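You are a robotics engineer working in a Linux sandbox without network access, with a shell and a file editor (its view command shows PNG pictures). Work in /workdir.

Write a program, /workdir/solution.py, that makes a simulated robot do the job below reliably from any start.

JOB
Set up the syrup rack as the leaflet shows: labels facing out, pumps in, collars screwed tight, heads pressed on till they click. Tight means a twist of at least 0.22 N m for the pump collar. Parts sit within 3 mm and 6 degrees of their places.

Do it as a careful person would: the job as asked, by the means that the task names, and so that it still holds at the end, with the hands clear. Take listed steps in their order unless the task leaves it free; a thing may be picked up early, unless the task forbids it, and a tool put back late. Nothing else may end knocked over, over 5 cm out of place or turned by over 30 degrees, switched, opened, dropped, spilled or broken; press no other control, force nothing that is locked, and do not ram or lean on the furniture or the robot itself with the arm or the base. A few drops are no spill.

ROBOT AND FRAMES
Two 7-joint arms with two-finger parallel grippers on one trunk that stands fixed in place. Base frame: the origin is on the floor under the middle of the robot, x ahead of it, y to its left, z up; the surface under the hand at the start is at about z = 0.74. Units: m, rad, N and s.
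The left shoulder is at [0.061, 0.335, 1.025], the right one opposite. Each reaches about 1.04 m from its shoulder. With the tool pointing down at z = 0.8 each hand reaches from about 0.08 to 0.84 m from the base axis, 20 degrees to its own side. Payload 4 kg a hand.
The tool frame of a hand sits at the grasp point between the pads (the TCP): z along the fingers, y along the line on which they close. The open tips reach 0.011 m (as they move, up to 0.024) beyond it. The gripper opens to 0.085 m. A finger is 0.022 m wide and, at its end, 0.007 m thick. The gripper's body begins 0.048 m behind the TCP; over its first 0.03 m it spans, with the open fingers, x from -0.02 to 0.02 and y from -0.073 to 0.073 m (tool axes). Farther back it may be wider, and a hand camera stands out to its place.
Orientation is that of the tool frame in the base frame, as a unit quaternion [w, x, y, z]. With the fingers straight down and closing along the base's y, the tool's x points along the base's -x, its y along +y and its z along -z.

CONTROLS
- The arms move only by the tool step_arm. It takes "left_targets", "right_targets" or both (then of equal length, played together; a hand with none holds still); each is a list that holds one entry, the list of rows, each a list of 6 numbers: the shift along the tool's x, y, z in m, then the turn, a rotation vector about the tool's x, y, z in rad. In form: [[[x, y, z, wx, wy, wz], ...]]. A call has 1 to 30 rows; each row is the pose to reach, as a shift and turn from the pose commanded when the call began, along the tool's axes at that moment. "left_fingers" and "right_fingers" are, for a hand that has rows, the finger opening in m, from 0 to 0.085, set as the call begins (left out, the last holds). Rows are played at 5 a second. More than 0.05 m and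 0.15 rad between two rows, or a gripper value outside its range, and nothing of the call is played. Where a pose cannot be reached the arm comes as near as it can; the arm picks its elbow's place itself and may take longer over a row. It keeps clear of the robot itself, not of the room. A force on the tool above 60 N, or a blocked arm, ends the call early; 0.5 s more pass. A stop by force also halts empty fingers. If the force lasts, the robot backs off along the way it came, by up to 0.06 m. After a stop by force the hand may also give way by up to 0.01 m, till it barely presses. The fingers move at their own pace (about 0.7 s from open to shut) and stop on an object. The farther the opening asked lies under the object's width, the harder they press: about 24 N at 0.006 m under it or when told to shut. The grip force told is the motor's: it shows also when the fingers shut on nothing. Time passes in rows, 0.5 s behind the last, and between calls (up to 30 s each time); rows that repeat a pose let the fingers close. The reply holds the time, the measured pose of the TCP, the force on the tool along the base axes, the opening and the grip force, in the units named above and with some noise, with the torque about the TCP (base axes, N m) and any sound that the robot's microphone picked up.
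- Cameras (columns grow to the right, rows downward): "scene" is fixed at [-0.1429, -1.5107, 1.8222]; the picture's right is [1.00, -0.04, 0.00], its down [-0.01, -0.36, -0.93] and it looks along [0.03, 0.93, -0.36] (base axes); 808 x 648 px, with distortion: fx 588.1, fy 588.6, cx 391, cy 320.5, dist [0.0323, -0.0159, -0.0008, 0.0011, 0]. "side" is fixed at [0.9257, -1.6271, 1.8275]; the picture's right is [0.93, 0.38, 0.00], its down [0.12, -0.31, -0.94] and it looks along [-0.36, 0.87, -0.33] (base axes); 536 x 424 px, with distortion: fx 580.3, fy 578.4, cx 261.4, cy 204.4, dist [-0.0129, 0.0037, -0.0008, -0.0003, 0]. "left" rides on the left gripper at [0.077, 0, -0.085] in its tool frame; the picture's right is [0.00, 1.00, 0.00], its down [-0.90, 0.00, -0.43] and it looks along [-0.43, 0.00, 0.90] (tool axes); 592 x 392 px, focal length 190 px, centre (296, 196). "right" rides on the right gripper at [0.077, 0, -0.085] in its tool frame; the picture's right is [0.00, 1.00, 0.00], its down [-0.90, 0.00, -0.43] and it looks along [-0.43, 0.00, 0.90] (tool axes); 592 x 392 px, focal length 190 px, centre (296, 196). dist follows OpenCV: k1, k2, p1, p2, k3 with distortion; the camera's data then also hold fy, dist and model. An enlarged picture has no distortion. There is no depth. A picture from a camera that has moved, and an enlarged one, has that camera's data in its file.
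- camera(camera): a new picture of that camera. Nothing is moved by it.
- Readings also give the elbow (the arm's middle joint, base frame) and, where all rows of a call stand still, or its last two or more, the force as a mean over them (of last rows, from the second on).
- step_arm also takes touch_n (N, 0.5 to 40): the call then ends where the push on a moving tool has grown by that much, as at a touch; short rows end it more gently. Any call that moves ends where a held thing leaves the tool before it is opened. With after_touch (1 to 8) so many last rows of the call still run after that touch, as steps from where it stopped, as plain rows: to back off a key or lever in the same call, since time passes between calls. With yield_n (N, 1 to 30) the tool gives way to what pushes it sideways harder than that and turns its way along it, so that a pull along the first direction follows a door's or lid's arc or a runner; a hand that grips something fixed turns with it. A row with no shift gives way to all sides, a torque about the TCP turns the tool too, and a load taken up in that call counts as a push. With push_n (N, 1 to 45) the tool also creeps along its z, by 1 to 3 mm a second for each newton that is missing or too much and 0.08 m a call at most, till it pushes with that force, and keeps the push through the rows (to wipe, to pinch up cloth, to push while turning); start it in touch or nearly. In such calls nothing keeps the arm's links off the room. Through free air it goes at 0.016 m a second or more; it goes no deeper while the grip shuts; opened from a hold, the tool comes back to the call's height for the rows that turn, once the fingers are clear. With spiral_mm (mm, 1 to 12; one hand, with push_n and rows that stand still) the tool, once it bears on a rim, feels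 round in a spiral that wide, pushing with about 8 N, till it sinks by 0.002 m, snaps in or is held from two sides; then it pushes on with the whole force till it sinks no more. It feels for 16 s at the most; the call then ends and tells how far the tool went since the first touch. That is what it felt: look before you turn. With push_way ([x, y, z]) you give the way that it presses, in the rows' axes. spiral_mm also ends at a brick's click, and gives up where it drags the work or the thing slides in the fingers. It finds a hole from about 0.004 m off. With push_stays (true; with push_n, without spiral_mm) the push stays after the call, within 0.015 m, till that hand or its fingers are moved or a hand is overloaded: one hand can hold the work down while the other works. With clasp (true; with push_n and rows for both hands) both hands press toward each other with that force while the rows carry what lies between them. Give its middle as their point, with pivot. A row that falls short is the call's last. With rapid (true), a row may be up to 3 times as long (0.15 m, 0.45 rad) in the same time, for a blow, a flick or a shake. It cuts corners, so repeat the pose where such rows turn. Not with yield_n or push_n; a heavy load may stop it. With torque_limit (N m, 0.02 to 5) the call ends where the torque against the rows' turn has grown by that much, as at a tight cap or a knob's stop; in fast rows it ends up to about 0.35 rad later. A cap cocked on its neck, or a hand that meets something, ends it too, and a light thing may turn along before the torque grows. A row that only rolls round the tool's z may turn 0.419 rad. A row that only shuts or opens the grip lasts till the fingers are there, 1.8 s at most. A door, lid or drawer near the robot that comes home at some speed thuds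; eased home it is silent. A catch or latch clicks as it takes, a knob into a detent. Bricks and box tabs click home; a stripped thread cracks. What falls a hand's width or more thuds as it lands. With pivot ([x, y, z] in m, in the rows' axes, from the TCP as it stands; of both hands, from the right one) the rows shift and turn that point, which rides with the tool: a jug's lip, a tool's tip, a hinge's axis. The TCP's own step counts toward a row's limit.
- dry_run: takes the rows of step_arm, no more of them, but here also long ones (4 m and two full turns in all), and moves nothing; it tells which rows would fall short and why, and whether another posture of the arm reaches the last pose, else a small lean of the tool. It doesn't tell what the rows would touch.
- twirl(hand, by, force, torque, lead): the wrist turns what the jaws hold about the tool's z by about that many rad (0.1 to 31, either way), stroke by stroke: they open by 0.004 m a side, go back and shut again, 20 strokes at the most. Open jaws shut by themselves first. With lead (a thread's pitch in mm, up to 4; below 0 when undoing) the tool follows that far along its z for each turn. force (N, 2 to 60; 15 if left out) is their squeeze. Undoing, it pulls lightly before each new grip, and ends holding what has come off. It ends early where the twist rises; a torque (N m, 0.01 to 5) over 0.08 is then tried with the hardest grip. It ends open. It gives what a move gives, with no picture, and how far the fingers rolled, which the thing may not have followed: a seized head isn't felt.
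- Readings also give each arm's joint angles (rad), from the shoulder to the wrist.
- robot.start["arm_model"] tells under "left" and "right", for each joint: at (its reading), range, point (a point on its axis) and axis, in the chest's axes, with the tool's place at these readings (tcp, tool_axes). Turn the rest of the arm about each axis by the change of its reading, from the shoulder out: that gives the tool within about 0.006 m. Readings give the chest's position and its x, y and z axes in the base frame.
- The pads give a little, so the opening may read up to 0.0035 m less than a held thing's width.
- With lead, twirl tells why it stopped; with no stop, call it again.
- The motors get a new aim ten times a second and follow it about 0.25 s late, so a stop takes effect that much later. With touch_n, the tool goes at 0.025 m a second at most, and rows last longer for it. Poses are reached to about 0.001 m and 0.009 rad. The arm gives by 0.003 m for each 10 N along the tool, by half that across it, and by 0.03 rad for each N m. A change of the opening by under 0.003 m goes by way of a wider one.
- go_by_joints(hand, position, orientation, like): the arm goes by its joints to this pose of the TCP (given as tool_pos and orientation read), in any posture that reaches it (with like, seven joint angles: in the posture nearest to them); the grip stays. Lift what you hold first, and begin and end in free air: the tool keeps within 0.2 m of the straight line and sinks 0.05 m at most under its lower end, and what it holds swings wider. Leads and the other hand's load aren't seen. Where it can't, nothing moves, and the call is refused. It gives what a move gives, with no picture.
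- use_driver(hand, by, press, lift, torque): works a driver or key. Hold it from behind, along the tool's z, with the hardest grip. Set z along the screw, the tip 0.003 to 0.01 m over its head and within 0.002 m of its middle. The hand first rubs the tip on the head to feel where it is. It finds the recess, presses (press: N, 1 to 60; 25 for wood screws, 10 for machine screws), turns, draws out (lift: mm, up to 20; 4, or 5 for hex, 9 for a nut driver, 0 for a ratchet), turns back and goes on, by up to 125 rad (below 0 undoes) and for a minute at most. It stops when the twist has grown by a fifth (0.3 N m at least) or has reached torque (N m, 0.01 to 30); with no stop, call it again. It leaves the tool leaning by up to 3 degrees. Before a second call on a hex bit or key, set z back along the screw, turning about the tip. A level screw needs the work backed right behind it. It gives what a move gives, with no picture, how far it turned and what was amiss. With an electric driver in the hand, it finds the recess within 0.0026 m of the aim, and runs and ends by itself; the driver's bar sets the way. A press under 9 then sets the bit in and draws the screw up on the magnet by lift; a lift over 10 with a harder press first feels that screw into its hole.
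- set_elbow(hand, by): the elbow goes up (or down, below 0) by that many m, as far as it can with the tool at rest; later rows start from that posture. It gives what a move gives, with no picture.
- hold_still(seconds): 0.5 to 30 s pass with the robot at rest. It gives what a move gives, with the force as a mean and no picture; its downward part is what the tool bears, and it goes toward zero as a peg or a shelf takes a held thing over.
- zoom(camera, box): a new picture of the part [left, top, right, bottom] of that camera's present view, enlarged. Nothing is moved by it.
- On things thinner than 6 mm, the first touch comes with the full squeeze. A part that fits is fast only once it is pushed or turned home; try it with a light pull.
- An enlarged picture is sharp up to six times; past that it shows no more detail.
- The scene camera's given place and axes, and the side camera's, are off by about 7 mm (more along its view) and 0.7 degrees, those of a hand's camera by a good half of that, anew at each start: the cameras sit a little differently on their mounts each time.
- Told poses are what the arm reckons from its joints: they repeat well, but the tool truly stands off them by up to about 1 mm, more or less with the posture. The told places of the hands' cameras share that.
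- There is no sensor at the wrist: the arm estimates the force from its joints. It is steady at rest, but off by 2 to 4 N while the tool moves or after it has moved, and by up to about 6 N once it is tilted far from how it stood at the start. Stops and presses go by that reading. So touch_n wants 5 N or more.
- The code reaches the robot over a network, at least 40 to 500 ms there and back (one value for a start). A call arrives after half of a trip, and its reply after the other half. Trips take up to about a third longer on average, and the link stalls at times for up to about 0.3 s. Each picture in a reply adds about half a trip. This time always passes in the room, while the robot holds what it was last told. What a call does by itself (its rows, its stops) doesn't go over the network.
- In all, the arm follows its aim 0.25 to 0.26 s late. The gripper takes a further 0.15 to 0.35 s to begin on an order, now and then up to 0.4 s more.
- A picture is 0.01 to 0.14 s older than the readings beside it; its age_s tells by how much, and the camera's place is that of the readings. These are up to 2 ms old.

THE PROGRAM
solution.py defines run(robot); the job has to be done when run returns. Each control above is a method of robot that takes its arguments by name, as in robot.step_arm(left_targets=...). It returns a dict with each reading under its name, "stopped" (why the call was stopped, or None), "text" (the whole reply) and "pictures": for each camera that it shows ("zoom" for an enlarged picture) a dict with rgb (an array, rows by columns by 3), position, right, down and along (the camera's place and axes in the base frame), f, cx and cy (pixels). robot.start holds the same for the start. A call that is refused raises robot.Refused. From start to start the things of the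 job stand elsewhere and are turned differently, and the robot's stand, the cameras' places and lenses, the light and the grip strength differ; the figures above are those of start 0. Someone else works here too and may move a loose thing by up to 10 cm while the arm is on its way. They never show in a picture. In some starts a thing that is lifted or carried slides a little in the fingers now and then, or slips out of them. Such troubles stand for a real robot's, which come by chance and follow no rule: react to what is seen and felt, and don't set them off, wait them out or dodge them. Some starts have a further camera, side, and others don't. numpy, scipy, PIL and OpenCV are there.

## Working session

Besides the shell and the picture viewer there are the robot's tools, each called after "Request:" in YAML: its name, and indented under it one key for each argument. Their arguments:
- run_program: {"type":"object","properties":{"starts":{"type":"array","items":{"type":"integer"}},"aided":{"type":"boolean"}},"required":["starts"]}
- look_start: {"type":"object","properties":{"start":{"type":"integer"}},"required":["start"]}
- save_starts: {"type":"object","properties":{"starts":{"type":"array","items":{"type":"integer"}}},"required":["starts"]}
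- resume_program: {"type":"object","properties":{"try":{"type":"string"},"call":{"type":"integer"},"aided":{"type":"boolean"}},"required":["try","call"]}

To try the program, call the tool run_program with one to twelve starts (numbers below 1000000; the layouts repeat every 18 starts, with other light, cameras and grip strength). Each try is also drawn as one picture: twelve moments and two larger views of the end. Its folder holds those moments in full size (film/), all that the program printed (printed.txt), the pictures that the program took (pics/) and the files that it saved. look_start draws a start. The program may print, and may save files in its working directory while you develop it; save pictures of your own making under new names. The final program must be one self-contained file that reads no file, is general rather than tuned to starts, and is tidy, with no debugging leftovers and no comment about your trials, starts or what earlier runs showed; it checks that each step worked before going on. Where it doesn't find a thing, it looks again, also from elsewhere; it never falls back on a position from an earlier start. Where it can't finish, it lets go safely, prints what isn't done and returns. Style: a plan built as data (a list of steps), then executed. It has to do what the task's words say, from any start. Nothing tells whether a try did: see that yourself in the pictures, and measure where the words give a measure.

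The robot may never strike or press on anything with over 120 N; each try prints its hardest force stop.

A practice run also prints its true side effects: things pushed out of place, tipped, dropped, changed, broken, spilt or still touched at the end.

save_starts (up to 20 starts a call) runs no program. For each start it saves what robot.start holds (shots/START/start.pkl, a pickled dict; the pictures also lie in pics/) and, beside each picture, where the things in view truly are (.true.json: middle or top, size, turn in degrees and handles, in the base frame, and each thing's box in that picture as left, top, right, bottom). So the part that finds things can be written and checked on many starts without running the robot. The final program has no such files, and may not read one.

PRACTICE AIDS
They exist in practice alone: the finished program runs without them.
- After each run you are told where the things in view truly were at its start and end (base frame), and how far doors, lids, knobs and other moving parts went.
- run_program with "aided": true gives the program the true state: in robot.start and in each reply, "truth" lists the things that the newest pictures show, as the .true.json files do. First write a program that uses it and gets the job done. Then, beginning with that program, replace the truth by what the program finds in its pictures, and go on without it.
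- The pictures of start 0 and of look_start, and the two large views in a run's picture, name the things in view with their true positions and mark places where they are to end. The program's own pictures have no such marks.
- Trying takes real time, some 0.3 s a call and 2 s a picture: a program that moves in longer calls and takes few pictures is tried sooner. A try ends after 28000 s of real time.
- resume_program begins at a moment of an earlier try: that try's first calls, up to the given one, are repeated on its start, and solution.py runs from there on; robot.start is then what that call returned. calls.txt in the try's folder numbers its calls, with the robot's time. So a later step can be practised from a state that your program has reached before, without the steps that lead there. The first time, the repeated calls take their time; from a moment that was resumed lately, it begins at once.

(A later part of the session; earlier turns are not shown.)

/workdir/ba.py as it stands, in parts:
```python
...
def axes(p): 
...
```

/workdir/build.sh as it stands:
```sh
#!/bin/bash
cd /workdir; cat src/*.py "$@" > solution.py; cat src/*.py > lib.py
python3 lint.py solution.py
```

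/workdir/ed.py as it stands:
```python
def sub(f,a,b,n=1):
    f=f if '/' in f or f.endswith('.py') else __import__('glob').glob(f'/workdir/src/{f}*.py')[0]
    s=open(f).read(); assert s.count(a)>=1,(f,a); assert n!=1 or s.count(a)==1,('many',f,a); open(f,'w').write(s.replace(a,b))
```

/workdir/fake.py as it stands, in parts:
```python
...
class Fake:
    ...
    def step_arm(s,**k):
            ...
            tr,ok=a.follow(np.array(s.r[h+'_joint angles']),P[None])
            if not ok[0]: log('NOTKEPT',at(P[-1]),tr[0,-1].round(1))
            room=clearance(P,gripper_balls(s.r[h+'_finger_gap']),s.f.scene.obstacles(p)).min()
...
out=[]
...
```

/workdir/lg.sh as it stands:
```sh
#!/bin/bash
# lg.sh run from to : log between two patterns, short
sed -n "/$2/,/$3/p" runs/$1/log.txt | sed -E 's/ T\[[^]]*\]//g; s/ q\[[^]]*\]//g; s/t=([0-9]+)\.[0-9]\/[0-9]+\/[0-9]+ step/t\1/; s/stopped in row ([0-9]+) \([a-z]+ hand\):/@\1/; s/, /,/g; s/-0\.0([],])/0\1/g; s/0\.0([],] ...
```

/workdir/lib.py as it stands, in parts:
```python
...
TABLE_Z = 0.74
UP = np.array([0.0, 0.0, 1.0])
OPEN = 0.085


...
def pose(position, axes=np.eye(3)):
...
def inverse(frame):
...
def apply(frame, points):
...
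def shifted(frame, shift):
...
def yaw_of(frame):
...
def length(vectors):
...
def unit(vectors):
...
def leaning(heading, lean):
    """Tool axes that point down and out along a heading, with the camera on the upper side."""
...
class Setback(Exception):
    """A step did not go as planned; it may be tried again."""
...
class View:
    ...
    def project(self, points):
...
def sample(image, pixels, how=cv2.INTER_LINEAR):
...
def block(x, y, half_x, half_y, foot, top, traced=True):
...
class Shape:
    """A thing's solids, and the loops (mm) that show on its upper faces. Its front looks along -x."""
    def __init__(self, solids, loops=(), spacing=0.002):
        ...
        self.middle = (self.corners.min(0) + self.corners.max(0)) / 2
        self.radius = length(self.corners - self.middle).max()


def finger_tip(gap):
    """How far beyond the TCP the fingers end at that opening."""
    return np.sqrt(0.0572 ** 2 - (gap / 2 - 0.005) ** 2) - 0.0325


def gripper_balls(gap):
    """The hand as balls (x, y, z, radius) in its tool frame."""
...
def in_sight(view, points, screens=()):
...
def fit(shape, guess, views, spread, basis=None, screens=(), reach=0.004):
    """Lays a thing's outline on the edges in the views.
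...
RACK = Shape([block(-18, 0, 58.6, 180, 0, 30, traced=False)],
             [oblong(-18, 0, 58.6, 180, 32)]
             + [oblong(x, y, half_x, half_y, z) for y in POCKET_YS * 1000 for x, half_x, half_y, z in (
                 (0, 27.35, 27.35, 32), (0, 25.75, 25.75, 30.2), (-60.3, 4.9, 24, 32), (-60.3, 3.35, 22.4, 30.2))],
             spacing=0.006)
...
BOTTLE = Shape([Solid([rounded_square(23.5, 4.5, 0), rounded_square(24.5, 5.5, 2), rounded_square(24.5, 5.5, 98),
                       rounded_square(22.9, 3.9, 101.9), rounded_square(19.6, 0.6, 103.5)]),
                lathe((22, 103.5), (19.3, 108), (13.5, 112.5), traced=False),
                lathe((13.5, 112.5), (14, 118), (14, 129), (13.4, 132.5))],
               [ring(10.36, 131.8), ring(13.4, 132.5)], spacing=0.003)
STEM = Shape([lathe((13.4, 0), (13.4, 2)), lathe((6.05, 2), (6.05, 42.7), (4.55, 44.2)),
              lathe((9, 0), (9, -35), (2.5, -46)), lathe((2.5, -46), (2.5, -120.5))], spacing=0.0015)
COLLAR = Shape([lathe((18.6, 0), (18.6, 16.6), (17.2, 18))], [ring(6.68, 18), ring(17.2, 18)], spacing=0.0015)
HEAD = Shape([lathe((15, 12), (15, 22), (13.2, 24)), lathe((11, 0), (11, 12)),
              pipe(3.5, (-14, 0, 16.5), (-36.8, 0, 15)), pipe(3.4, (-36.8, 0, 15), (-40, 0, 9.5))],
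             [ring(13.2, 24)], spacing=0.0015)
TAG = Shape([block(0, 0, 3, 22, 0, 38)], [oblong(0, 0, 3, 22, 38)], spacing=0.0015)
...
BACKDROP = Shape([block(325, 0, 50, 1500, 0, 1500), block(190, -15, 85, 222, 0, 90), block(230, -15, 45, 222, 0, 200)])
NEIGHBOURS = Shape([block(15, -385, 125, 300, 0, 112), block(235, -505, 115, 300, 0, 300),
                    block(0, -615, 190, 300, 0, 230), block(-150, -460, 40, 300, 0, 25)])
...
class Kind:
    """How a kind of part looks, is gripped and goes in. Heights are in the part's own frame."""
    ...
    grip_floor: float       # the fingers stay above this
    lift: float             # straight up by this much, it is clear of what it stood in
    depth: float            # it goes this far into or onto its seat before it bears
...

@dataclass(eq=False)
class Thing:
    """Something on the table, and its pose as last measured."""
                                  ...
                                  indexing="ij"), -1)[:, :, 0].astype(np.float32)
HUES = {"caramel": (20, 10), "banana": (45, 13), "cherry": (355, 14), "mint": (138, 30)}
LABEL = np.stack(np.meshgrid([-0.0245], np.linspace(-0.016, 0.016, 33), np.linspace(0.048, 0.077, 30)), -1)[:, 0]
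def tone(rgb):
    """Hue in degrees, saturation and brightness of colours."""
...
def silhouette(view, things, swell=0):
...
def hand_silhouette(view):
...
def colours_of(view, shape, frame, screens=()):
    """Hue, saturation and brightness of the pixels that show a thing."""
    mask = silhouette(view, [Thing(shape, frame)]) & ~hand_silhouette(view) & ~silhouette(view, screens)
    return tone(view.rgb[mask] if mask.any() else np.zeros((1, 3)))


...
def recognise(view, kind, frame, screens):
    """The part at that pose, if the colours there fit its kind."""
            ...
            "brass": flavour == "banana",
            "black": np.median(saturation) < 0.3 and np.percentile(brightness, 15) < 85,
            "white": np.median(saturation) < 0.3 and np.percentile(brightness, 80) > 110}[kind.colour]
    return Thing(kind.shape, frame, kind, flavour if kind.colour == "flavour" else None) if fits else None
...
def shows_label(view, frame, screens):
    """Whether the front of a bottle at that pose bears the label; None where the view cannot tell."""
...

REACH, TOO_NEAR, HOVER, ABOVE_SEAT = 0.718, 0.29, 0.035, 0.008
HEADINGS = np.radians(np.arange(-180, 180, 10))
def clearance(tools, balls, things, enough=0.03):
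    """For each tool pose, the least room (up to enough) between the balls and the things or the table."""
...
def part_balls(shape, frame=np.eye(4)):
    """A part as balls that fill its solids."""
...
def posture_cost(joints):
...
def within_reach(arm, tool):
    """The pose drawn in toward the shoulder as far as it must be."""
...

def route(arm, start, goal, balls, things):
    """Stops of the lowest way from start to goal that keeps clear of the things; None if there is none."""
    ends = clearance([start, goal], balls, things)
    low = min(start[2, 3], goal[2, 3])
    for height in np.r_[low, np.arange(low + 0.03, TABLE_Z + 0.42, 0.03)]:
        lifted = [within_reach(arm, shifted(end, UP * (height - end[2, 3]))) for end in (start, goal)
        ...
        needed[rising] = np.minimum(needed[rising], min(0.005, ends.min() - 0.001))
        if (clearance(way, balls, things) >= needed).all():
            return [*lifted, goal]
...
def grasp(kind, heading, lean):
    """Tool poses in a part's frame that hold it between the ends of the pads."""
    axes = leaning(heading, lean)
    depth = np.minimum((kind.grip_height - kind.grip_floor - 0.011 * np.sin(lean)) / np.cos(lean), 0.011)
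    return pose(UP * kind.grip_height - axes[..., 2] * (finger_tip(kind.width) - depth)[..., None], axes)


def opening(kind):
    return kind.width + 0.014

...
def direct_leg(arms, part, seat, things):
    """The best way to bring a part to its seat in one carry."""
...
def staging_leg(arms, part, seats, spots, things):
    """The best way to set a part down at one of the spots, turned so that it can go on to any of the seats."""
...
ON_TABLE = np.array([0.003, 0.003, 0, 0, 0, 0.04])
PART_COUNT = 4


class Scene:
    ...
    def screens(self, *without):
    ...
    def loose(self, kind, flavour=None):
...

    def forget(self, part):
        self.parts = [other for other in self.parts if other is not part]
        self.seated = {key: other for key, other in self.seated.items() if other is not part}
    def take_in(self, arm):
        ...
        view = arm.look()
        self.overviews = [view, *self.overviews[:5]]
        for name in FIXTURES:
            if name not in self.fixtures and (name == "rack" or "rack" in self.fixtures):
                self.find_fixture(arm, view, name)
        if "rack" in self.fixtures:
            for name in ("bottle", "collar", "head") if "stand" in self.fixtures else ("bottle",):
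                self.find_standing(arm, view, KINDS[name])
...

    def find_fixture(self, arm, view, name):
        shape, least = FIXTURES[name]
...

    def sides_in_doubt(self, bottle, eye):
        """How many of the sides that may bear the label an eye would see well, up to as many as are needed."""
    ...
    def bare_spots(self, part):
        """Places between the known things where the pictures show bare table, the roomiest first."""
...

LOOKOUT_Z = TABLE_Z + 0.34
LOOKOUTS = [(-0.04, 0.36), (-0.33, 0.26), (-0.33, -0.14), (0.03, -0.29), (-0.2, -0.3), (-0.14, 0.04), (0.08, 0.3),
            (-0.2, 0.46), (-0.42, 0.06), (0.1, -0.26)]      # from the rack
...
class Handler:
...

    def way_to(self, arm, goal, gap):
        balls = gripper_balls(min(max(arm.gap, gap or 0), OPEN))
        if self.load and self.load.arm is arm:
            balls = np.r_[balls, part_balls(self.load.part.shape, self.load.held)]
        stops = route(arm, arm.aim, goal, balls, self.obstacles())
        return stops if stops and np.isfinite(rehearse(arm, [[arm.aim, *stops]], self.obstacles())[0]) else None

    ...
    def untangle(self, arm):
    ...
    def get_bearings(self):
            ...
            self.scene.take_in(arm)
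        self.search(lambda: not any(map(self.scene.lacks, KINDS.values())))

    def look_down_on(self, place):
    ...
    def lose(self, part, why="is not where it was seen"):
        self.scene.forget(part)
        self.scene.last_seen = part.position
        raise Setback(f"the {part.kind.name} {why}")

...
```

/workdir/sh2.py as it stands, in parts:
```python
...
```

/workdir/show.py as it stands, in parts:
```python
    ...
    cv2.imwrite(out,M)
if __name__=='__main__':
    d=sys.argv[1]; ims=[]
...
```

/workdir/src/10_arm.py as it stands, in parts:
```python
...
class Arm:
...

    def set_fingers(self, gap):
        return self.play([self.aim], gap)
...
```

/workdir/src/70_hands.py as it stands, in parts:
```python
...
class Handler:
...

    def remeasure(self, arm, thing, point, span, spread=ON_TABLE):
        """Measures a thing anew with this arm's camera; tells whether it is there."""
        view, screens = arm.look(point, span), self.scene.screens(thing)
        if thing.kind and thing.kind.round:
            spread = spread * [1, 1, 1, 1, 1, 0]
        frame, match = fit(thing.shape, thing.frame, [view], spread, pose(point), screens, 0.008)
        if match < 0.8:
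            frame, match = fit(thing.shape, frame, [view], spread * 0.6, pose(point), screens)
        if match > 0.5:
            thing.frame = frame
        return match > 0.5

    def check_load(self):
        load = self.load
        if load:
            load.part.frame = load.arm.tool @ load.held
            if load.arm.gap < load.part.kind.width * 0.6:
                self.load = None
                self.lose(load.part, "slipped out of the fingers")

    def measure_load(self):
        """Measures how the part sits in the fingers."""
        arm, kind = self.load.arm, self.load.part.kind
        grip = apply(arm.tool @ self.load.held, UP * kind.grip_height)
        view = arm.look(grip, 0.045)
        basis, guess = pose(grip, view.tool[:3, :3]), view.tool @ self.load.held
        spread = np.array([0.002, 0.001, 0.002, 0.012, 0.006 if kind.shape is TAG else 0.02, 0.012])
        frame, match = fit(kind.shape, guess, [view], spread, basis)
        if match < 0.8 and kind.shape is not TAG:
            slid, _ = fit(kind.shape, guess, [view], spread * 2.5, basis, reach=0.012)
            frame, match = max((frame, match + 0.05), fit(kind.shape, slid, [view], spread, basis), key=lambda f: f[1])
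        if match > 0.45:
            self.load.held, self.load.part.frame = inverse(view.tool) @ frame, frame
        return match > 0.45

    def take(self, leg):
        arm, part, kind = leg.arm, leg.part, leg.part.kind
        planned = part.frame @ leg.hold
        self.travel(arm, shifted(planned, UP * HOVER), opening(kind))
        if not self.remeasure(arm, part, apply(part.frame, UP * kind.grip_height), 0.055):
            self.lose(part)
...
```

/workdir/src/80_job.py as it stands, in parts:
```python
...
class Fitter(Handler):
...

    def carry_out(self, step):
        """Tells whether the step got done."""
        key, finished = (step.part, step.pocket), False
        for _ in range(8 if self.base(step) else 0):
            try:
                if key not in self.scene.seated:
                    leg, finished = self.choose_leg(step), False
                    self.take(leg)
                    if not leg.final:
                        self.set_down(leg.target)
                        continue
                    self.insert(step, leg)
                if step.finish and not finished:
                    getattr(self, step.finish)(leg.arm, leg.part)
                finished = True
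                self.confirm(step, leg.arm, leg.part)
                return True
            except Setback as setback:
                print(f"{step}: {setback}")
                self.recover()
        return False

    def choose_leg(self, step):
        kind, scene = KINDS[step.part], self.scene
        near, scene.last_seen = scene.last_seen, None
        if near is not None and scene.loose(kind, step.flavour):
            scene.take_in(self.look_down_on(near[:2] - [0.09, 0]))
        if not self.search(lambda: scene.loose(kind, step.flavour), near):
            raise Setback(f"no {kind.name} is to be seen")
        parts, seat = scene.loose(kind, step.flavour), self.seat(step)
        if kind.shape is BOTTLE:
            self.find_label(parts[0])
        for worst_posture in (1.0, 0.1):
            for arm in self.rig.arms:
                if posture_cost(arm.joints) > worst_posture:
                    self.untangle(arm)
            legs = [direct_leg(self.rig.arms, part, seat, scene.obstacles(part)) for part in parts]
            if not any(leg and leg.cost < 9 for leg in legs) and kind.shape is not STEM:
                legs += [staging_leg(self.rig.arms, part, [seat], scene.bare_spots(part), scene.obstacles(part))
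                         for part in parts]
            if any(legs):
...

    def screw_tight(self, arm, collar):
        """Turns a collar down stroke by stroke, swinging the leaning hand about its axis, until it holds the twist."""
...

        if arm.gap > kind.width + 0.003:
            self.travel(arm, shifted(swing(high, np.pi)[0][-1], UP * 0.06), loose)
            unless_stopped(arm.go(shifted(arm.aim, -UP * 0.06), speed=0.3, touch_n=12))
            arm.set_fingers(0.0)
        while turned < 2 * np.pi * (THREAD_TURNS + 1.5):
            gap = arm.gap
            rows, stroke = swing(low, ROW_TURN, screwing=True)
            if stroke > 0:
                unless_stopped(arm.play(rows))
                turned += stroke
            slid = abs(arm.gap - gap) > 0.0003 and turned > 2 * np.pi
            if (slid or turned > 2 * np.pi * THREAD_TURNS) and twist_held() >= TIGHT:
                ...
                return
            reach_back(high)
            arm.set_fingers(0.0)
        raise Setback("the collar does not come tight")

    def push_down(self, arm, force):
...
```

View /workdir/v/a.png

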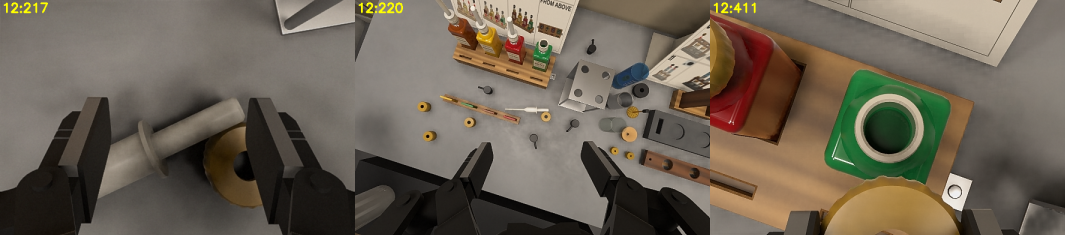

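```bash
cd /workdir && ./lg.sh 017_start12 "STEP 7" "STEP 8" 150 | grep -v "measure\|LEG"; sed -n '/STEP 7/,/STEP 8/p' runs/017_start12/log.txt | grep zoom | awk '{printf $1" "}'; python3 sh2.py 4 0.5 17_12:199 201 204 207 208 215
```

```text
    STEP 7 stem of the mint syrup call 180
181 t307 L=10 Lfingers=0.026 | [0.6724,-0.2691,0.9415] F[-0.3,-1.9,-0.9] g0.0264/0.1
183 t309 touch_n=12 L=3 | [0.6729,-0.2684,0.9092] F[-0.3,-1.1,-1.1] g0.0264/0.0
184 t311 L=1 Lfingers=0.0 | [0.673,-0.2683,0.9093] F[-0.3,-0.3,-0.9] g0.012/37.4
185 t314 L=9 | [0.6723,-0.2682,1.0423] F[0.3,-1.6,-2.9] g0.012/38.0
187 t317 L=7 | [0.6669,-0.0494,1.0468] F[0.2,-1.9,-1.7] g0.012/37.6
190 t319 L=2 | [0.6657,-0.0474,1.0614] F[-0.4,-2.0,-2.1] g0.012/37.6
191 t321 L=4 | [0.7001,-0.0771,1.0583] F[-0.5,-1.1,-2.6] g0.012/37.4
192 t322 L=2 | [0.7009,-0.0757,1.0577] F[-0.3,-1.5,-2.1] g0.012/37.9
193 t324 L=2 | [0.7002,-0.0767,1.0584] F[-0.5,-1.4,-1.4] g0.012/38.0
194 t326 touch_n=8 L=19 | [0.7008,-0.0772,1.0394] F[-0.7,-1.9,-2.6] g0.012/37.8 @6 TOUCH
195 t329 touch_n=8 L=17 | [0.7007,-0.0771,1.0106] F[-0.5,-1.6,-1.2] g0.012/37.5 @7 TOUCH
196 t330 L=3 | [0.7,-0.0764,1.0613] F[0.4,-1.0,-3.0] g0.012/37.6
197 t332 L=3 | [0.6575,-0.0425,1.0625] F[0.5,-1.5,-2.0] g0.012/38.1
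200 t334 L=1 | [0.6557,-0.0407,1.0677] F[0.4,-1.4,-3.0] g0.012/37.3
201 t336 L=5 | [0.6982,-0.0754,1.0625] F[-0.7,-2.0,-2.1] g0.012/38.1
202 t337 L=2 | [0.699,-0.0752,1.0635] F[-0.3,-0.7,-2.1] g0.012/37.7
203 t341 touch_n=8 L=19 | [0.7,-0.0757,1.0099] F[-0.6,-0.8,-2.3] g0.012/37.6 @11 TOUCH
204 t342 touch_n=8 L=12 | [0.6994,-0.0758,1.0094] F[0.3,-0.6,-2.0] g0.012/38.0 @3 TOUCH
205 t344 L=4 | [0.699,-0.075,1.0674] F[-0.8,-0.9,-2.6] g0.012/37.7
206 t345 L=3 | [0.6485,-0.0332,1.0674] F[0.2,-2.7,-1.6] g0.012/38.2
209 t348 L=5 | [0.6973,-0.0743,1.0652] F[0,-0.5,-2.6] g0.012/37.7
210 t350 L=2 | [0.6977,-0.0742,1.066] F[-0.5,-1.6,-2.3] g0.012/37.5
211 t351 L=2 | [0.6967,-0.0745,1.0664] F[0.6,-1.6,-1.7] g0.012/37.6
212 t357 touch_n=8 L=19 | [0.6931,-0.0761,0.9396] F[-1.3,-1.6,0.4] g0.012/38.3 @19 TOUCH
213 t359 L=1 Lfingers=0.026 | [0.6941,-0.0761,0.9395] F[-0.7,-2.3,-0.5] g0.0264/0.0
214 t360 L=3 | [0.6937,-0.0761,0.9752] F[-0.2,-1.8,-3.2] g0.0264/0.0
    STEP 8 collar of the caramel syrup call 215
182 186 188 189 198 199 207 208 215 Traceback (most recent call last):
  File "/workdir/sh2.py", line 5, in <module>
    im=pickle.load(open(f'runs/{int(r):03d}_start{s}/p{int(a):03d}.pkl','rb'))[0]['rgb'].copy(); cv2.putText(im,s+':'+a,(3,20),0,0.7,(255,255,0),2); ims.append(im)
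                   ~~~~^^^^^^^^^^^^^^^^^^^^^^^^^^^^^^^^^^^^^^^^^^^^^^^^^^^^^^
FileNotFoundError: [Errno 2] No such file or directory: 'runs/017_start12/p201.pkl'
```

View /workdir/v/a.png

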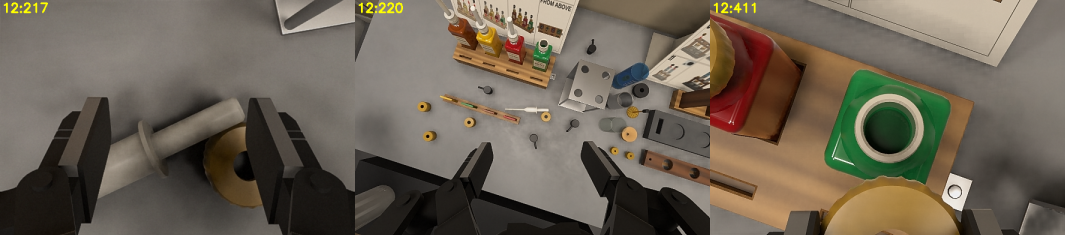

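```bash
cd /workdir && python3 sh2.py 4 0.5 17_12:186 188 189 198 199 207 208 215
```

```text
(no output)
```

View /workdir/v/a.png

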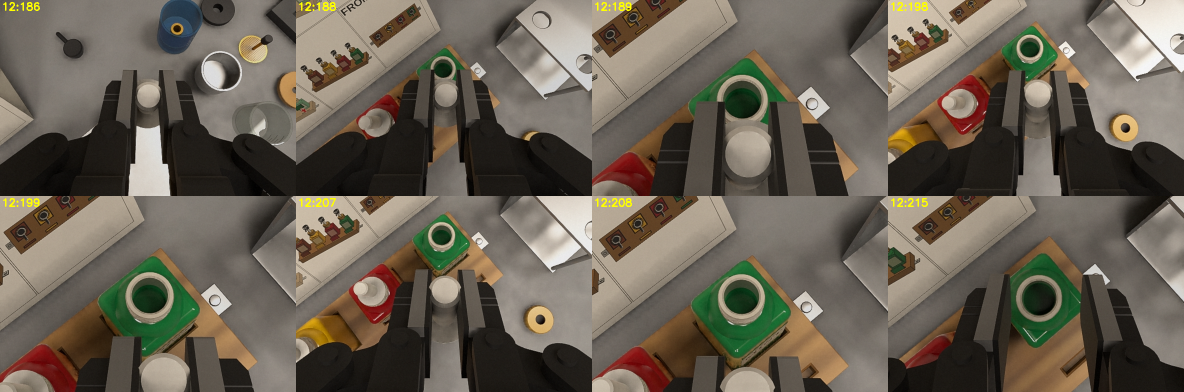

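```bash
cd /workdir && cp -r src src_ctx3 && cat > t.py <<'E'
from ed import sub
import re
# ---- shapes: filling
sub('30','''        self.radius = length(self.corners - self.middle).max()
''','''        self.radius = length(self.corners - self.middle).max()

    @cached_property
    def filling(self):
        """Points spread evenly through the solids."""
        points = np.random.default_rng(0).uniform(self.corners.min(0), self.corners.max(0), (3000, 3))
        depths = [(points @ solid.planes[:, :3].T + solid.planes[:, 3]).max(1) for solid in self.solids]
        return points[np.min(depths, 0) < -0.0008][:300]
''')
# ---- kinds
s=open('src/35_parts.py').read()
a=s.index('    lift: float'); b=s.index('@dataclass(eq=False)\nclass Thing')
s=s[:a]+'''    overreach: float        # where it has fallen over, the fingers reach this far past its axis at most
    lift: float             # straight up by this much, it is clear of what it stood in
    depth: float            # it goes this far into or onto its seat before it bears
    period: float           # its outline repeats after this turn; 0 if it is round
    match: float            # at least this share of its outline shows
    leans: tuple            # of the hand, in degrees, the best first

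    @property
    def round(self):
        return self.period == 0


KINDS = {kind.name: kind for kind in (
    Kind("bottle", BOTTLE, "flavour", width=0.028, grip_height=0.126, grip_floor=0.1145, overreach=0.016,
         lift=0.040, depth=0.026, period=np.pi / 2, match=0.62, leans=(30, 36, 24, 42, 18, 48, 55, 10, 0)),
    Kind("stem", STEM, "white", width=0.012, grip_height=0.031, grip_floor=0.008, overreach=0.012,
         lift=0.137, depth=0.1205, period=0, match=0.45, leans=(42, 36, 48, 30, 55, 62, 70)),
    Kind("collar", COLLAR, "brass", width=0.0375, grip_height=0.013, grip_floor=0.0025, overreach=0.012,
         lift=0.030, depth=0.0507, period=0, match=0.62, leans=(32, 27, 38, 22, 44, 16, 50, 8, 0)),
    Kind("head", HEAD, "black", width=0.030, grip_height=0.017, grip_floor=0.003, overreach=0.0055,
         lift=0.030, depth=0.005, period=2 * np.pi, match=0.62, leans=(30, 24, 36, 42, 18, 48, 13, 7, 0)),
    Kind("tag", TAG, "flavour", width=0.044, grip_height=0.031, grip_floor=0.018, overreach=0.0025,
         lift=0.030, depth=0.010, period=np.pi, match=0.6, leans=(48, 53, 43, 58)))}


'''+s[b:]
open('src/35_parts.py','w').write(s)
sub('40','''    """Hue, saturation and brightness of the pixels that show a thing."""
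    mask = silhouette(view, [Thing(shape, frame)]) & ~hand_silhouette(view) & ~silhouette(view, screens)
    return tone(view.rgb[mask] if mask.any() else np.zeros((1, 3)))
''','''    """Hue, saturation and brightness of pixels that show a thing."""
    points = apply(frame, shape.filling)
    points = points[in_sight(view, points, screens)]
    return tone(sample(view.rgb, view.project(points)) if len(points) else np.zeros((1, 3)))
''')
sub('40','"white": np.median(saturation) < 0.3 and np.percentile(brightness, 80) > 110}','"white": np.percentile(saturation, 80) < 0.3 and np.percentile(brightness, 80) > 70}')
sub('50','0.718, 0.29, 0.035, 0.008','0.718, 0.29, 0.055, 0.014')
sub('50','''    axes = leaning(heading, lean)
    depth = np.minimum((kind.grip_height - kind.grip_floor - 0.011 * np.sin(lean)) / np.cos(lean), 0.011)
    return pose(UP * kind.grip_height - axes[..., 2] * (finger_tip(kind.width) - depth)[..., None], axes)
''','''    axes, corner = leaning(heading, lean), PAD * (abs(np.sin(lean)) + abs(np.cos(lean)))
    height = np.maximum(kind.grip_height, kind.grip_floor + corner)
    return pose(UP * height[..., None] - axes[..., 2] * (finger_tip(kind.width) - PAD), axes)
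''')
sub('00','OPEN = 0.085\n','OPEN, PAD = 0.085, 0.011        # widest opening; half a finger\'s width\n')
E
python3 t.py && ./build.sh && cat > col.py <<'E'
import sys,os,glob
exec(open('lib.py').read()); exec(open('x/state.py').read()); import show,collections
R=collections.defaultdict(list)
for d in sys.argv[1:]:
    S=[load_state(f) for f in sorted(glob.glob(d+'/s??.pkl'))]
    L=open(d+'/log.txt').read().split('\n')
    for i,l in enumerate(L):
        if not l.startswith('    remeasure True'): continue
        n=int(L[i-1].split()[0]); k=l.split()[2]
        if k=='rack' or k=='bottle' and n%3: continue
        v=show.load(f'{d}/p{n:03d}.pkl'); j=max(q for q,s in enumerate(S) if s['calls']<n); best=None
        for s in S[j:j+2]:
            for p in s['scene'].parts:
                if p.kind.name==k:
                    e=length(v.project(apply(p.frame,UP*p.kind.grip_height))-v.size/2)
                    if best is None or e<best[0]: best=e,p,s['scene']
        if not best or best[0]>90: continue
        _,p,sc=best; scr=[t for t in sc.screens(p) if not (k=='stem' and t.kind and t.kind.name in('head',))]
        h,sa,b=colours_of(v,p.shape,p.frame,scr); r=recognise(v,p.kind,p.frame,scr)
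        R[k].append((d[-7:],n,bool(r and r.flavour==p.flavour),len(h),np.percentile(sa,[50,80]).round(2).tolist(),np.percentile(b,[15,80]).round().tolist(),round(float(np.median(h)))))
for k,r in R.items():
    print(k,len(r),'bad',sum(not x[2] for x in r)); [print('  ',x) for x in [x for x in r if not x[2]][:9]]
E
python3 col.py runs/017_start{3,10,11,12,15} runs/016_start{2,8}
```

```text
bottle 38 bad 1
   ('start10', 243, False, 75, [0.05, 0.06], [187.0, 224.0], 112)
stem 118 bad 4
   ('start12', 215, False, 59, [0.36, 0.5], [34.0, 49.0], 127)
   ('start12', 411, False, 59, [0.51, 0.56], [53.0, 68.0], 133)
   ('start12', 714, False, 51, [0.62, 0.67], [22.0, 32.0], 115)
   ('_start8', 455, False, 51, [0.11, 0.35], [113.0, 235.0], 39)
collar 56 bad 0
head 55 bad 1
   ('start12', 660, False, 300, [0.01, 0.02], [93.0, 129.0], 41)
tag 50 bad 1
   ('start11', 792, False, 223, [0.44, 0.48], [72.0, 123.0], 58)
```

```bash
cd /workdir && cat > t.py <<'E'
from ed import sub
sub('40','"banana": (45, 13)','"banana": (52, 20)')
sub('40','np.percentile(saturation, 80) < 0.3 and np.percentile(brightness, 80) > 70','np.percentile(saturation, 65) < 0.3 and np.percentile(brightness, 80) > 70')
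sub('40','np.percentile(brightness, 15) < 85','np.percentile(brightness, 15) < 100')
sub('35','NEIGHBOURS = Shape([block(15, -385, 125, 300, 0, 112)','NEIGHBOURS = Shape([block(10, -395, 115, 300, 0, 112)')
sub('50','''    low = min(start[2, 3], goal[2, 3])
    for height in np.r_[low, np.arange(low + 0.03, TABLE_Z + 0.42, 0.03)]:''','''    low = min(start[2, 3], goal[2, 3])
    for height in np.r_[low, np.arange(low + 0.03, TABLE_Z + 0.42, 0.03)] if ends[1] > -0.002 else []:''')
s=open('src/70_hands.py').read()
a=s.index('    def remeasure(')
s=s[:a]+'''    def remeasure(self, arm, thing, point, span, spread=ON_TABLE):
        """Measures a thing anew with this arm's camera; tells whether it is there."""
        view, screens, kind = arm.look(point, span), self.scene.screens(thing), thing.kind
        if kind and kind.round:
            spread = spread * [1, 1, 1, 1, 1, 0]
        frame, match = fit(thing.shape, thing.frame, [view], spread, pose(point), screens, 2.7 * spread[0])
        if match < 0.8:
            frame, match = fit(thing.shape, frame, [view], spread * 0.6, pose(point), screens)
        there = match > (kind.match if kind else 0.5) and (thing.shape is not STEM or recognise(view, kind, frame, screens))
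        if there:
            thing.frame = frame
        return bool(there)

    def check_load(self):
        load = self.load
        if load:
            load.part.frame = load.arm.tool @ load.held
            if load.arm.gap < load.part.kind.width * 0.6:
                self.load = None
                self.lose(load.part, "slipped out of the fingers")

    def measure_load(self):
        """Looks whether the part has slid or swung in the fingers; only a far better fit is taken for that."""
        load = self.load
        grip, shape = load.part.grip, load.part.shape
        view = load.arm.look(grip, 0.045)
        basis, guess = pose(grip, view.tool[:3, :3]), view.tool @ load.held
        slight, gross = np.array([[0.0007, 0.0004, 0.0007, 0, 0.008, 0], [0.004, 0.0004, 0.004, 0, 0.1, 0]])
        unmoved = fit(shape, guess, [view], slight, basis, reach=0.002)[1]
        if unmoved < 0.7:
            moved = fit(shape, guess, [view], gross, basis, reach=0.014)[0]
            moved, match = fit(shape, moved, [view], 2 * slight, basis)
            if match > max(unmoved + 0.2, 0.82):
                load.held, load.part.frame = inverse(view.tool) @ moved, moved

    def take(self, leg):
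        arm, part, kind = leg.arm, leg.part, leg.part.kind
        self.travel(arm, shifted(part.frame @ leg.hold, UP * HOVER), opening(kind))
        if not self.remeasure(arm, part, part.grip, 0.055):
            self.lose(part)
        for other in self.scene.astray(arm, part):
            self.lose(other)
        goal = part.frame @ leg.hold
        unless_stopped(arm.go(arm.exact(shifted(goal, UP * 0.03)), speed=0.5))
        if arm.feel_down(goal, 12) > 0.003:
            self.lose(part, "is blocked")
        arm.set_fingers(0.0)
        if abs(arm.gap - kind.width) > 0.004:
            self.lose(part, "was not gripped")
        self.remeasure(arm, part, part.grip, 0.045, ON_TABLE * 0.4)
        self.load = Load(arm, part, inverse(arm.tool) @ part.frame, part.frame)
        stop = arm.go(shifted(arm.aim, UP * kind.lift), speed=0.4, rest=1)
        self.check_load()
        unless_stopped(stop)

    def lower(self, goal):
        """Lowers the load until it bears; tells how far above the tool pose given that was."""
        short = self.load.arm.feel_down(goal, 8, beyond=0.005)
        self.check_load()
        return short

    def let_go(self, arm, gap):
        self.load = None
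        arm.set_fingers(gap)
        arm.go(within_reach(arm, shifted(arm.aim, UP * HOVER)), speed=0.6, rest=1)

    def set_down(self, target):
        arm, part = self.load.arm, self.load.part
        self.travel(arm, shifted(target @ inverse(self.load.held), UP * part.kind.lift))
        self.measure_load()
        goal = target @ inverse(self.load.held)
        arm.settle(shifted(goal, UP * (part.kind.lift - 0.003)))
        if self.lower(goal) > SLIDE:
            arm.go(shifted(goal, UP * part.kind.lift), speed=0.4)
            raise Setback(f"something is under the {part.kind.name}")
        part.frame = target
        self.let_go(arm, opening(part.kind))

    def recover(self):
        """Frees the hands after a setback: a part that is still held goes back, or else onto bare table."""
        with suppress(Setback):
            self.check_load()
            if self.load:
                self.set_down(self.load.origin)
        for spot in self.scene.bare_spots(self.load.part)[:4] if self.load else []:
            with suppress(Setback):
                arm, part = self.load.arm, self.load.part
                self.travel(arm, within_reach(arm, shifted(arm.aim, (spot - part.middle) * [1, 1, 0])))
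                break
            if not self.load:
                break
        if self.load:
            arm = self.load.arm
            arm.feel_down(shifted(arm.aim, UP * (TABLE_Z - arm.aim[2, 3])), 8)
            self.scene.forget(self.load.part)
        for arm in self.rig.arms:
            if self.load and self.load.arm is arm or clearance(arm.tool, gripper_balls(arm.gap), self.obstacles()) < 0.01:
                self.let_go(arm, arm.gap + 0.008 if arm.reading("grasp_force") > 5 else None)
'''
open('src/70_hands.py','w').write(s)
E
grep -n "^2[0-9] \|^3[0-9] \|^4[0-9] \|^5[0-9] \|^6[0-9] " runs/017_start10/log.txt | grep step | sed -E 's/^[0-9]+://; s/t=([0-9]+)[^ ]* step/\1/; s/ F\[.*//' | head -24
```

```text
27 35 R=11 | [0.3594,-0.5707,1.0991]
28 37 L=6 Lfingers=0.085 | [0.6683,0.3625,1.081]
33 41 L=8 Lfingers=0.085 | [0.3774,0.2627,1.0804]
41 47 L=8 | [0.3599,0.5706,1.0999]
42 50 R=11 Rfingers=0.085 | [0.3779,-0.1375,1.0789]
50 55 R=10 Rfingers=0.085 | [0.739,-0.2878,1.0801]
54 59 R=7 Rfingers=0.085 | [0.5084,-0.2986,1.0798]
59 64 R=8 | [0.36,-0.5703,1.0995]
60 66 L=6 | [0.441,0.4851,0.9407]
62 70 L=12 Lfingers=0.042 | [0.5805,0.3043,0.9162]
64 72 touch_n=12 L=3 | [0.5802,0.3052,0.8806]
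65 74 L=1 Lfingers=0.0 | [0.58,0.3049,0.8807]
66 75 L=4 | [0.58,0.3055,0.9206]
68 80 L=19 | [0.7007,0.1295,0.92]
```

```bash
cd /workdir && python3 t.py && cat > t.py <<'E'
from ed import sub
sub('10','''    def set_fingers(self, gap):''','''    def feel_down(self, goal, touch, beyond=0.0):
        """Goes straight down to the goal's height, or until the tool bears; tells how far above the goal it ends."""
        for _ in range(4):
            height = self.tool[2, 3]
            self.go(shifted(self.aim, UP * (goal[2, 3] - beyond - height)), speed=0.15, touch_n=touch)
            if not goal[2, 3] + 0.0025 < self.tool[2, 3] < height - 0.002:
                break
        return self.tool[2, 3] - goal[2, 3]

    def set_fingers(self, gap):''')
sub('35','''    @property
    def middle(self):
        return apply(self.frame, self.shape.middle)''','''    @property
    def middle(self):
        return apply(self.frame, self.shape.middle)

    @property
    def grip(self):
        return apply(self.frame, UP * self.kind.grip_height)''')
sub('60','''        self.overviews = [view, *self.overviews[:5]]
''','''        self.overviews = [view, *self.overviews[:5]]
        for part in self.astray(arm, view):
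            self.forget(part)
''')
sub('60','''    def find_fixture(''','''    def astray(self, arm, view):
        """The free-standing parts that the view should show where they were last seen, and does not."""
        def shown(part, view):
            return fit(part.shape, part.frame, [view], ON_TABLE, screens=self.screens(part), reach=0.008)[1] > 0.45

        return [part for name in FREE_STANDING for part in self.loose(KINDS[name])
                if length(part.middle - view.eye) < 0.5
                and in_sight(view, apply(part.frame, part.shape.filling[:40]), self.screens(part)).mean() > 0.9
                and not shown(part, view) and not shown(part, arm.look(part.middle, part.shape.radius + 0.015))]

    def find_fixture(''')
sub('60','PART_COUNT = 4\n','FREE_STANDING, PART_COUNT = ("bottle", "collar", "head"), 4\n')
sub('60','for name in ("bottle", "collar", "head") if "stand"','for name in FREE_STANDING if "stand"')
sub('60','''    def forget(self, part):
''','''    def complete(self):
        return not any(map(self.lacks, KINDS.values()))

    def forget(self, part):
        self.last_seen = part.position
''')
sub('70','''        self.scene.last_seen = part.position
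''','')
sub('70','''        self.search(lambda: not any(map(self.scene.lacks, KINDS.values())))
''','''        self.search(self.scene.complete)
''')
sub('70','self.scene.astray(arm, part)','self.scene.astray(arm, arm.look())')
sub('70','LOOKOUT_Z = TABLE_Z + 0.34\n','SLIDE = 0.013        # a part may have slid this far down in the fingers unseen\nLOOKOUT_Z = TABLE_Z + 0.34\n')
sub('70','''    def way_to(self, arm, goal, gap):
        balls = gripper_balls(min(max(arm.gap, gap or 0), OPEN))
        if self.load and self.load.arm is arm:
            balls = np.r_[balls, part_balls(self.load.part.shape, self.load.held)]
        stops = route(arm, arm.aim, goal, balls, self.obstacles())
''','''    def balls(self, arm, gap=None):
        """The hand with its load."""
        balls = gripper_balls(min(gap or arm.gap, OPEN))
        if self.load and self.load.arm is arm:
            balls = np.r_[balls, part_balls(self.load.part.shape, self.load.held)]
        return balls

    def way_to(self, arm, goal, gap=None):
        stops = route(arm, arm.aim, goal, self.balls(arm), self.balls(arm, gap), self.obstacles())
''')
sub('50','''def route(arm, start, goal, balls, things):
    """Stops of the lowest way from start to goal that keeps clear of the things; None if there is none."""
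    ends = clearance([start, goal], balls, things)
''','''def route(arm, start, goal, balls_at_start, balls, things):
    """Stops of the lowest way from start to goal that keeps clear of the things; None if there is none."""
    ends = np.array([clearance(start, np.r_[balls_at_start, balls], things), clearance(goal, balls, things)])
''')
sub('50','''        if (clearance(way, balls, things) >= needed).all():''','''        if (clearance(way, balls, things) >= needed).all() and (
                clearance(way[:12], balls_at_start, things) >= needed[:12]).all():''')
s=open('src/80_job.py').read()
a=s.index('    def carry_out('); b=s.index('    def screw_tight(')
s=s[:a]+'''    def carry_out(self, step):
        """Tells whether the step got done."""
        key = step.part, step.pocket
        for _ in range(10 if self.base(step) else 0):
            try:
                if key not in self.scene.seated:
                    leg = self.choose_leg(step)
                    if leg is None:
                        break
                    self.take(leg)
                    if not leg.final:
                        self.set_down(leg.target)
                        continue
                    self.insert(step, leg)
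                if step.finish:
                    getattr(self, step.finish)(leg.arm, leg.part)
                self.confirm(leg.arm, leg.part)
                return True
            except Setback as setback:
                print(f"{step}: {setback}")
                self.recover()
        return False

    def choose_leg(self, step):
        """The next carry toward the step's seat; None if no part for it can be found or got at."""
        kind, scene = KINDS[step.part], self.scene
        if scene.last_seen is not None:
            self.search(scene.complete, scene.last_seen)
        self.search(lambda: scene.loose(kind, step.flavour))
        parts, seat, scene.last_seen = scene.loose(kind, step.flavour), self.seat(step), None
        if parts and kind.shape is BOTTLE:
            self.find_label(parts[0])
        for worst_posture in (1.0, 0.1) if parts else ():
            for arm in self.rig.arms:
                if posture_cost(arm.joints) > worst_posture:
                    self.untangle(arm)
            legs = [direct_leg(self.rig.arms, part, seat, scene.obstacles(part)) for part in parts]
            if not any(leg and leg.cost < 9 for leg in legs) and kind.shape is not STEM:
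                legs += [staging_leg(self.rig.arms, part, [seat], scene.bare_spots(part), scene.obstacles(part))
                         for part in parts]
            if any(legs):
                return min(filter(None, legs), key=lambda leg: leg.cost + (0 if leg.final else 5))
        return None

    def drawn_back(self, tool, mouth, margin):
        """The tool pose drawn back, as far as there is room, until the load leaves the mouth of its seat in view."""
        eye, ahead = apply(tool, CAMERA[:3, 3]), unit(tool[:3, 0] * [1, 1, 0])
        rays = apply(tool @ self.load.held, self.load.part.shape.corners) - eye
        hidden = eye + rays * (mouth[2] - eye[2]) / rays[:, 2:]
        tools = shifted(tool, -ahead * np.linspace(0, ((hidden - mouth) @ ahead).max() + margin, 8)[:, None])
        room = clearance(tools, self.balls(self.load.arm), self.obstacles())
        return tools[np.cumprod(room >= min(room[0], 0.004)).sum() - 1]

    def insert(self, step, leg):
        """Sights the seat with the part in hand, and lowers the part onto it."""
        arm, part, kind, base = leg.arm, leg.part, leg.part.kind, self.base(step)
        spin, above = inverse(self.seat(step)) @ leg.target, UP * (kind.depth + ABOVE_SEAT)
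        span, spread = (0.13, ON_TABLE * [1, 1, 1, 1, 1, 0.2]) if base.shape is RACK else (0.035, ON_TABLE * 0.8)
        for attempt in range(3):
            mouth = apply(base.frame, [*step.offset[:2], base.shape.corners[:, 2].max()])
            over = shifted(self.seat(step) @ spin @ inverse(self.load.held), above)
            self.travel(arm, self.drawn_back(over, mouth, 0.018 + 0.015 * attempt))
            self.measure_load()
            if not self.remeasure(arm, base, mouth, span, spread):
                continue
            goal = self.seat(step) @ spin @ inverse(self.load.held)
            if arm.tool[2, 3] < goal[2, 3] + above[2] - 0.004:
                arm.go(shifted(arm.aim, UP * (goal[2, 3] + above[2] - arm.tool[2, 3])), speed=0.4)
            stop = arm.settle(shifted(goal, above - UP * 0.002))
            self.check_load()
            unless_stopped(stop)
            short = self.lower(goal)
            on_rim = abs(short - kind.depth) < 0.0035 and attempt < 2 and not step.finish
            if -0.004 < short < SLIDE and not on_rim:
                part.frame = self.seat(step) @ spin
                self.scene.seated[step.part, step.pocket], self.load = part, None
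                return
            arm.go(shifted(goal, above), speed=0.4)
            self.check_load()
        raise Setback(f"the {kind.name} does not go in")

    def confirm(self, arm, part):
        """Lets go and sees from the front that the part sits in its place, and that a label faces out."""
        expected, front = part.frame, -self.scene.fixtures["rack"].frame[:3, 0]
        self.let_go(arm, opening(part.kind))
        over = arm.aim
        for back in (0.12, 0.07, 0.16, 0.0) if part.shape is BOTTLE else (0.05, 0.09, 0.0):
            stops = self.way_to(arm, shifted(over, front * back))
            if stops:
                arm.go(*stops, rest=1)
            there = self.remeasure(arm, part, part.grip, 0.05, ON_TABLE * 0.8)
            off = inverse(expected) @ part.frame
            if there and length(off[:3, 3]) < 0.003 and abs(yaw_of(off)) < np.radians(5.5) and (
                    part.shape is not BOTTLE or self.scene.label_in_front(arm, part) is not False):
                return
            part.frame = expected
        self.lose(part, "does not sit in its place")

'''+s[b:]
open('src/80_job.py','w').write(s)
sub('60','''    def sides_in_doubt(''','''    def label_in_front(self, arm, bottle):
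        return shows_label(arm.look(bottle.middle, 0.085), bottle.frame, self.screens(bottle))

    def sides_in_doubt(''')
sub('80','''        if arm.gap > kind.width + 0.003:
            self.travel(arm, shifted(swing(high, np.pi)[0][-1], UP * 0.06), loose)
            unless_stopped(arm.go(shifted(arm.aim, -UP * 0.06), speed=0.3, touch_n=12))
            arm.set_fingers(0.0)
''','''        if length(arm.aim[:3, 3] - collar.grip) > 0.04:
            around = swing(high, np.pi)[0][-1]
            self.travel(arm, shifted(around, UP * HOVER), loose)
            arm.feel_down(around, 12)
''')
sub('80','''        while turned < 2 * np.pi * (THREAD_TURNS + 1.5):
            gap = arm.gap
            rows, stroke = swing(low, ROW_TURN, screwing=True)
            if stroke > 0:
                unless_stopped(arm.play(rows))
                turned += stroke
''','''        while turned < 2 * np.pi * (THREAD_TURNS + 1.5):
            reach_back(high)
            arm.set_fingers(0.0)
            gap, (rows, stroke) = arm.gap, swing(low, ROW_TURN, screwing=True)
            unless_stopped(arm.play(rows))
            turned += stroke
''')
sub('80','''                return
            reach_back(high)
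            arm.set_fingers(0.0)
''','''                return
''')
sub('50','return kind.width + 0.014','return kind.width + 0.011')
E
python3 t.py; sed -i 's/^def lower(old,f,goal,\*a,\*\*k): .*/def lower(old,f,goal,*a,**k): f.load.arm.go(goal,speed=.15,touch_n=8); return 0.\nhook(Scene,"astray",lambda *a:[]); hook(Scene,"label_in_front",lambda *a:True); hook(Arm,"look",lambda *a:None)/' fake.py; sed -i "s/if not ok\[0\]: log/if not ok[0] and not k.get('rapid'): log/" fake.py; ./build.sh; ls runs/*/s00.pkl | tr '\n' ' ' > states.txt; (python3 fake.py runs/015_start{0,9}/s00.pkl runs/016_start{1,2,8}/s00.pkl runs/017_start{3,4,5}/s00.pkl > o1.txt 2>&1 & python3 fake.py runs/017_start{6,7,10,11,12,13,14,15,16}/s00.pkl > o2.txt 2>&1; wait); cat o1.txt o2.txt | cut -c1-130
```

```text
== runs/015_start0/s00.pkl t=873 calls=410 cpu=5
   car.bottle l cost 1.4 lean 30 take 54 put -30 STAGE (0.7800 0.5100 0.7400 y100 t0.0) 
   collar l cost 8.8 lean 38 take -60 put -50  
   Jl 
== runs/015_start9/s00.pkl t=774 calls=346 cpu=5
   Jl x2
   Jr x2
   Not done: collar of the mint syrup, head of the mint syrup 
== runs/016_start1/s00.pkl t=840 calls=389 cpu=5
   Jl 
   Jr 
   Not done: head of the mint syrup 
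== runs/016_start2/s00.pkl t=892 calls=410 cpu=5
   che.bottle l cost 1.4 lean 24 take 24 put -70 STAGE (0.4000 0.0300 0.7400 y90 t0.0) 
== runs/016_start8/s00.pkl t=890 calls=404 cpu=4
   Jl x2
   NOTKEPT (0.7080 -0.1970 0.8957 y-100 t153.0) [-3.  -0.9 -2.7  1.  -0.9  1.3  1.8] 
   NOTKEPT (0.7080 -0.1970 0.8946 y-100 t153.0) [-3.  -0.9 -2.7  1.  -0.9  1.3  1.8] 
   Jr 
   NOTKEPT (0.7079 -0.2729 0.8925 y100 t136.0) [ 0.2  1.2 -0.7  0.8  1.3  1.7 -2.1] 
   NOTKEPT (0.7077 -0.2732 0.8923 y100 t136.0) [ 0.7  1.2  1.   0.9 -0.1  1.4 -1.6] 
== runs/017_start3/s00.pkl t=881 calls=410 cpu=6
   che.bottle l cost 1.7 lean 24 take -44 put 40 STAGE (0.8200 0.3300 0.7400 y-60 t0.0) 
   head l cost 2.2 lean 24 take -24 put -90 STAGE (0.4400 -0.0100 0.7400 y100 t0.0) 
   Jl 
   Jr 
   Not done: head of the mint syrup 
== runs/017_start4/s00.pkl t=911 calls=413 cpu=6
   Jl 
   head r cost 2.9 lean 24 take -15 put 70 STAGE (0.5200 -0.1900 0.7400 y-90 t0.0) 
   Jr 
   NOTKEPT (0.5266 0.0692 0.7857 y180 t137.0) [ 0.9  0.8  0.2  2.1  2.2  0.5 -3. ] x2
== runs/017_start5/s00.pkl t=932 calls=400 cpu=5
   Jl x5
   SETBACK no free way for the left hand x4
   Not done: tag of the caramel syrup, tag of the banana syrup, tag of the cherry syrup, tag of the mint syrup 
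== runs/017_start6/s00.pkl t=880 calls=407 cpu=5
   min.bottle l cost 1.8 lean 30 take 30 put -70 STAGE (0.4400 0.1300 0.7400 y100 t0.0) 
   head l cost 1.8 lean 24 take -14 put -80 STAGE (0.5000 -0.0300 0.7400 y80 t0.0) 
   Jl x2
   Jr 
   Not done: head of the mint syrup 
== runs/017_start7/s00.pkl t=923 calls=419 cpu=4
   min.bottle l cost 1.8 lean 30 take -61 put 20 STAGE (0.6200 0.2300 0.7400 y-50 t0.0) 
   Jl 
   Not done: head of the mint syrup 
== runs/017_start10/s00.pkl t=877 calls=399 cpu=4
== runs/017_start11/s00.pkl t=848 calls=397 cpu=5
== runs/017_start12/s00.pkl t=931 calls=422 cpu=5
   min.bottle l cost 1.9 lean 24 take 40 put -80 STAGE (0.4000 0.0100 0.7400 y90 t0.0) 
   head r cost 2.2 lean 24 take 17 put 100 STAGE (0.4000 0.0100 0.7400 y-90 t0.0) 
   Jl 
   Jr 
== runs/017_start13/s00.pkl t=891 calls=409 cpu=5
   NOTKEPT (0.5899 0.2371 1.0800 y-69 t144.0) [ 0.6  1.   0.9  0.5 -0.1  2.1 -1.9] 
   Jl 
   Jr 
== runs/017_start14/s00.pkl t=883 calls=407 cpu=5
   Jl 
   Jr x2
== runs/017_start15/s00.pkl t=908 calls=410 cpu=6
   Jl x3
   Jr 
   head r cost 5.5 lean 18 take 63 put 110 STAGE (0.4000 0.0700 0.7400 y-100 t0.0) 
== runs/017_start16/s00.pkl t=879 calls=404 cpu=5
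   Jr 
```

```bash
cd /workdir && cat > plot.py <<'E'
"""plot.py state.pkl ... : top view of the known things"""
import sys; exec(open('lib.py').read()); exec(open('x/state.py').read()); import show
def top(sc,title,x0=.25,x1=1.02,y0=-.62,y1=.66,s=380):
    im=np.full((int((x1-x0)*s),int((y1-y0)*s),3),255,np.uint8); P=lambda p:np.c_[(y1-p[:,1])*s,(x1-p[:,0])*s].round().astype(np.int32)
    for t in sc.obstacles():
        c={'bottle':(0,150,0),'collar':(220,150,0),'head':(0,0,0),'tag':(200,0,0),'stem':(0,0,220)}.get(t.kind and t.kind.name,(150,150,150))
        for so in t.shape.solids: cv2.polylines(im,[cv2.convexHull(P(apply(t.frame,so.corners)))],True,c,1)
    cv2.putText(im,title,(3,16),0,.6,(255,0,0),1); return cv2.rectangle(im,(0,0),(im.shape[1]-1,im.shape[0]-1),(0,0,0))
if __name__=='__main__': show.grid([top(load_state(f)['scene'],f[5:-4]) for f in sys.argv[1:]],3)
E
python3 plot.py runs/016_start1/s00.pkl runs/017_start{3,5,6,7}/s00.pkl runs/015_start9/s00.pkl
```

```text
(no output)
```

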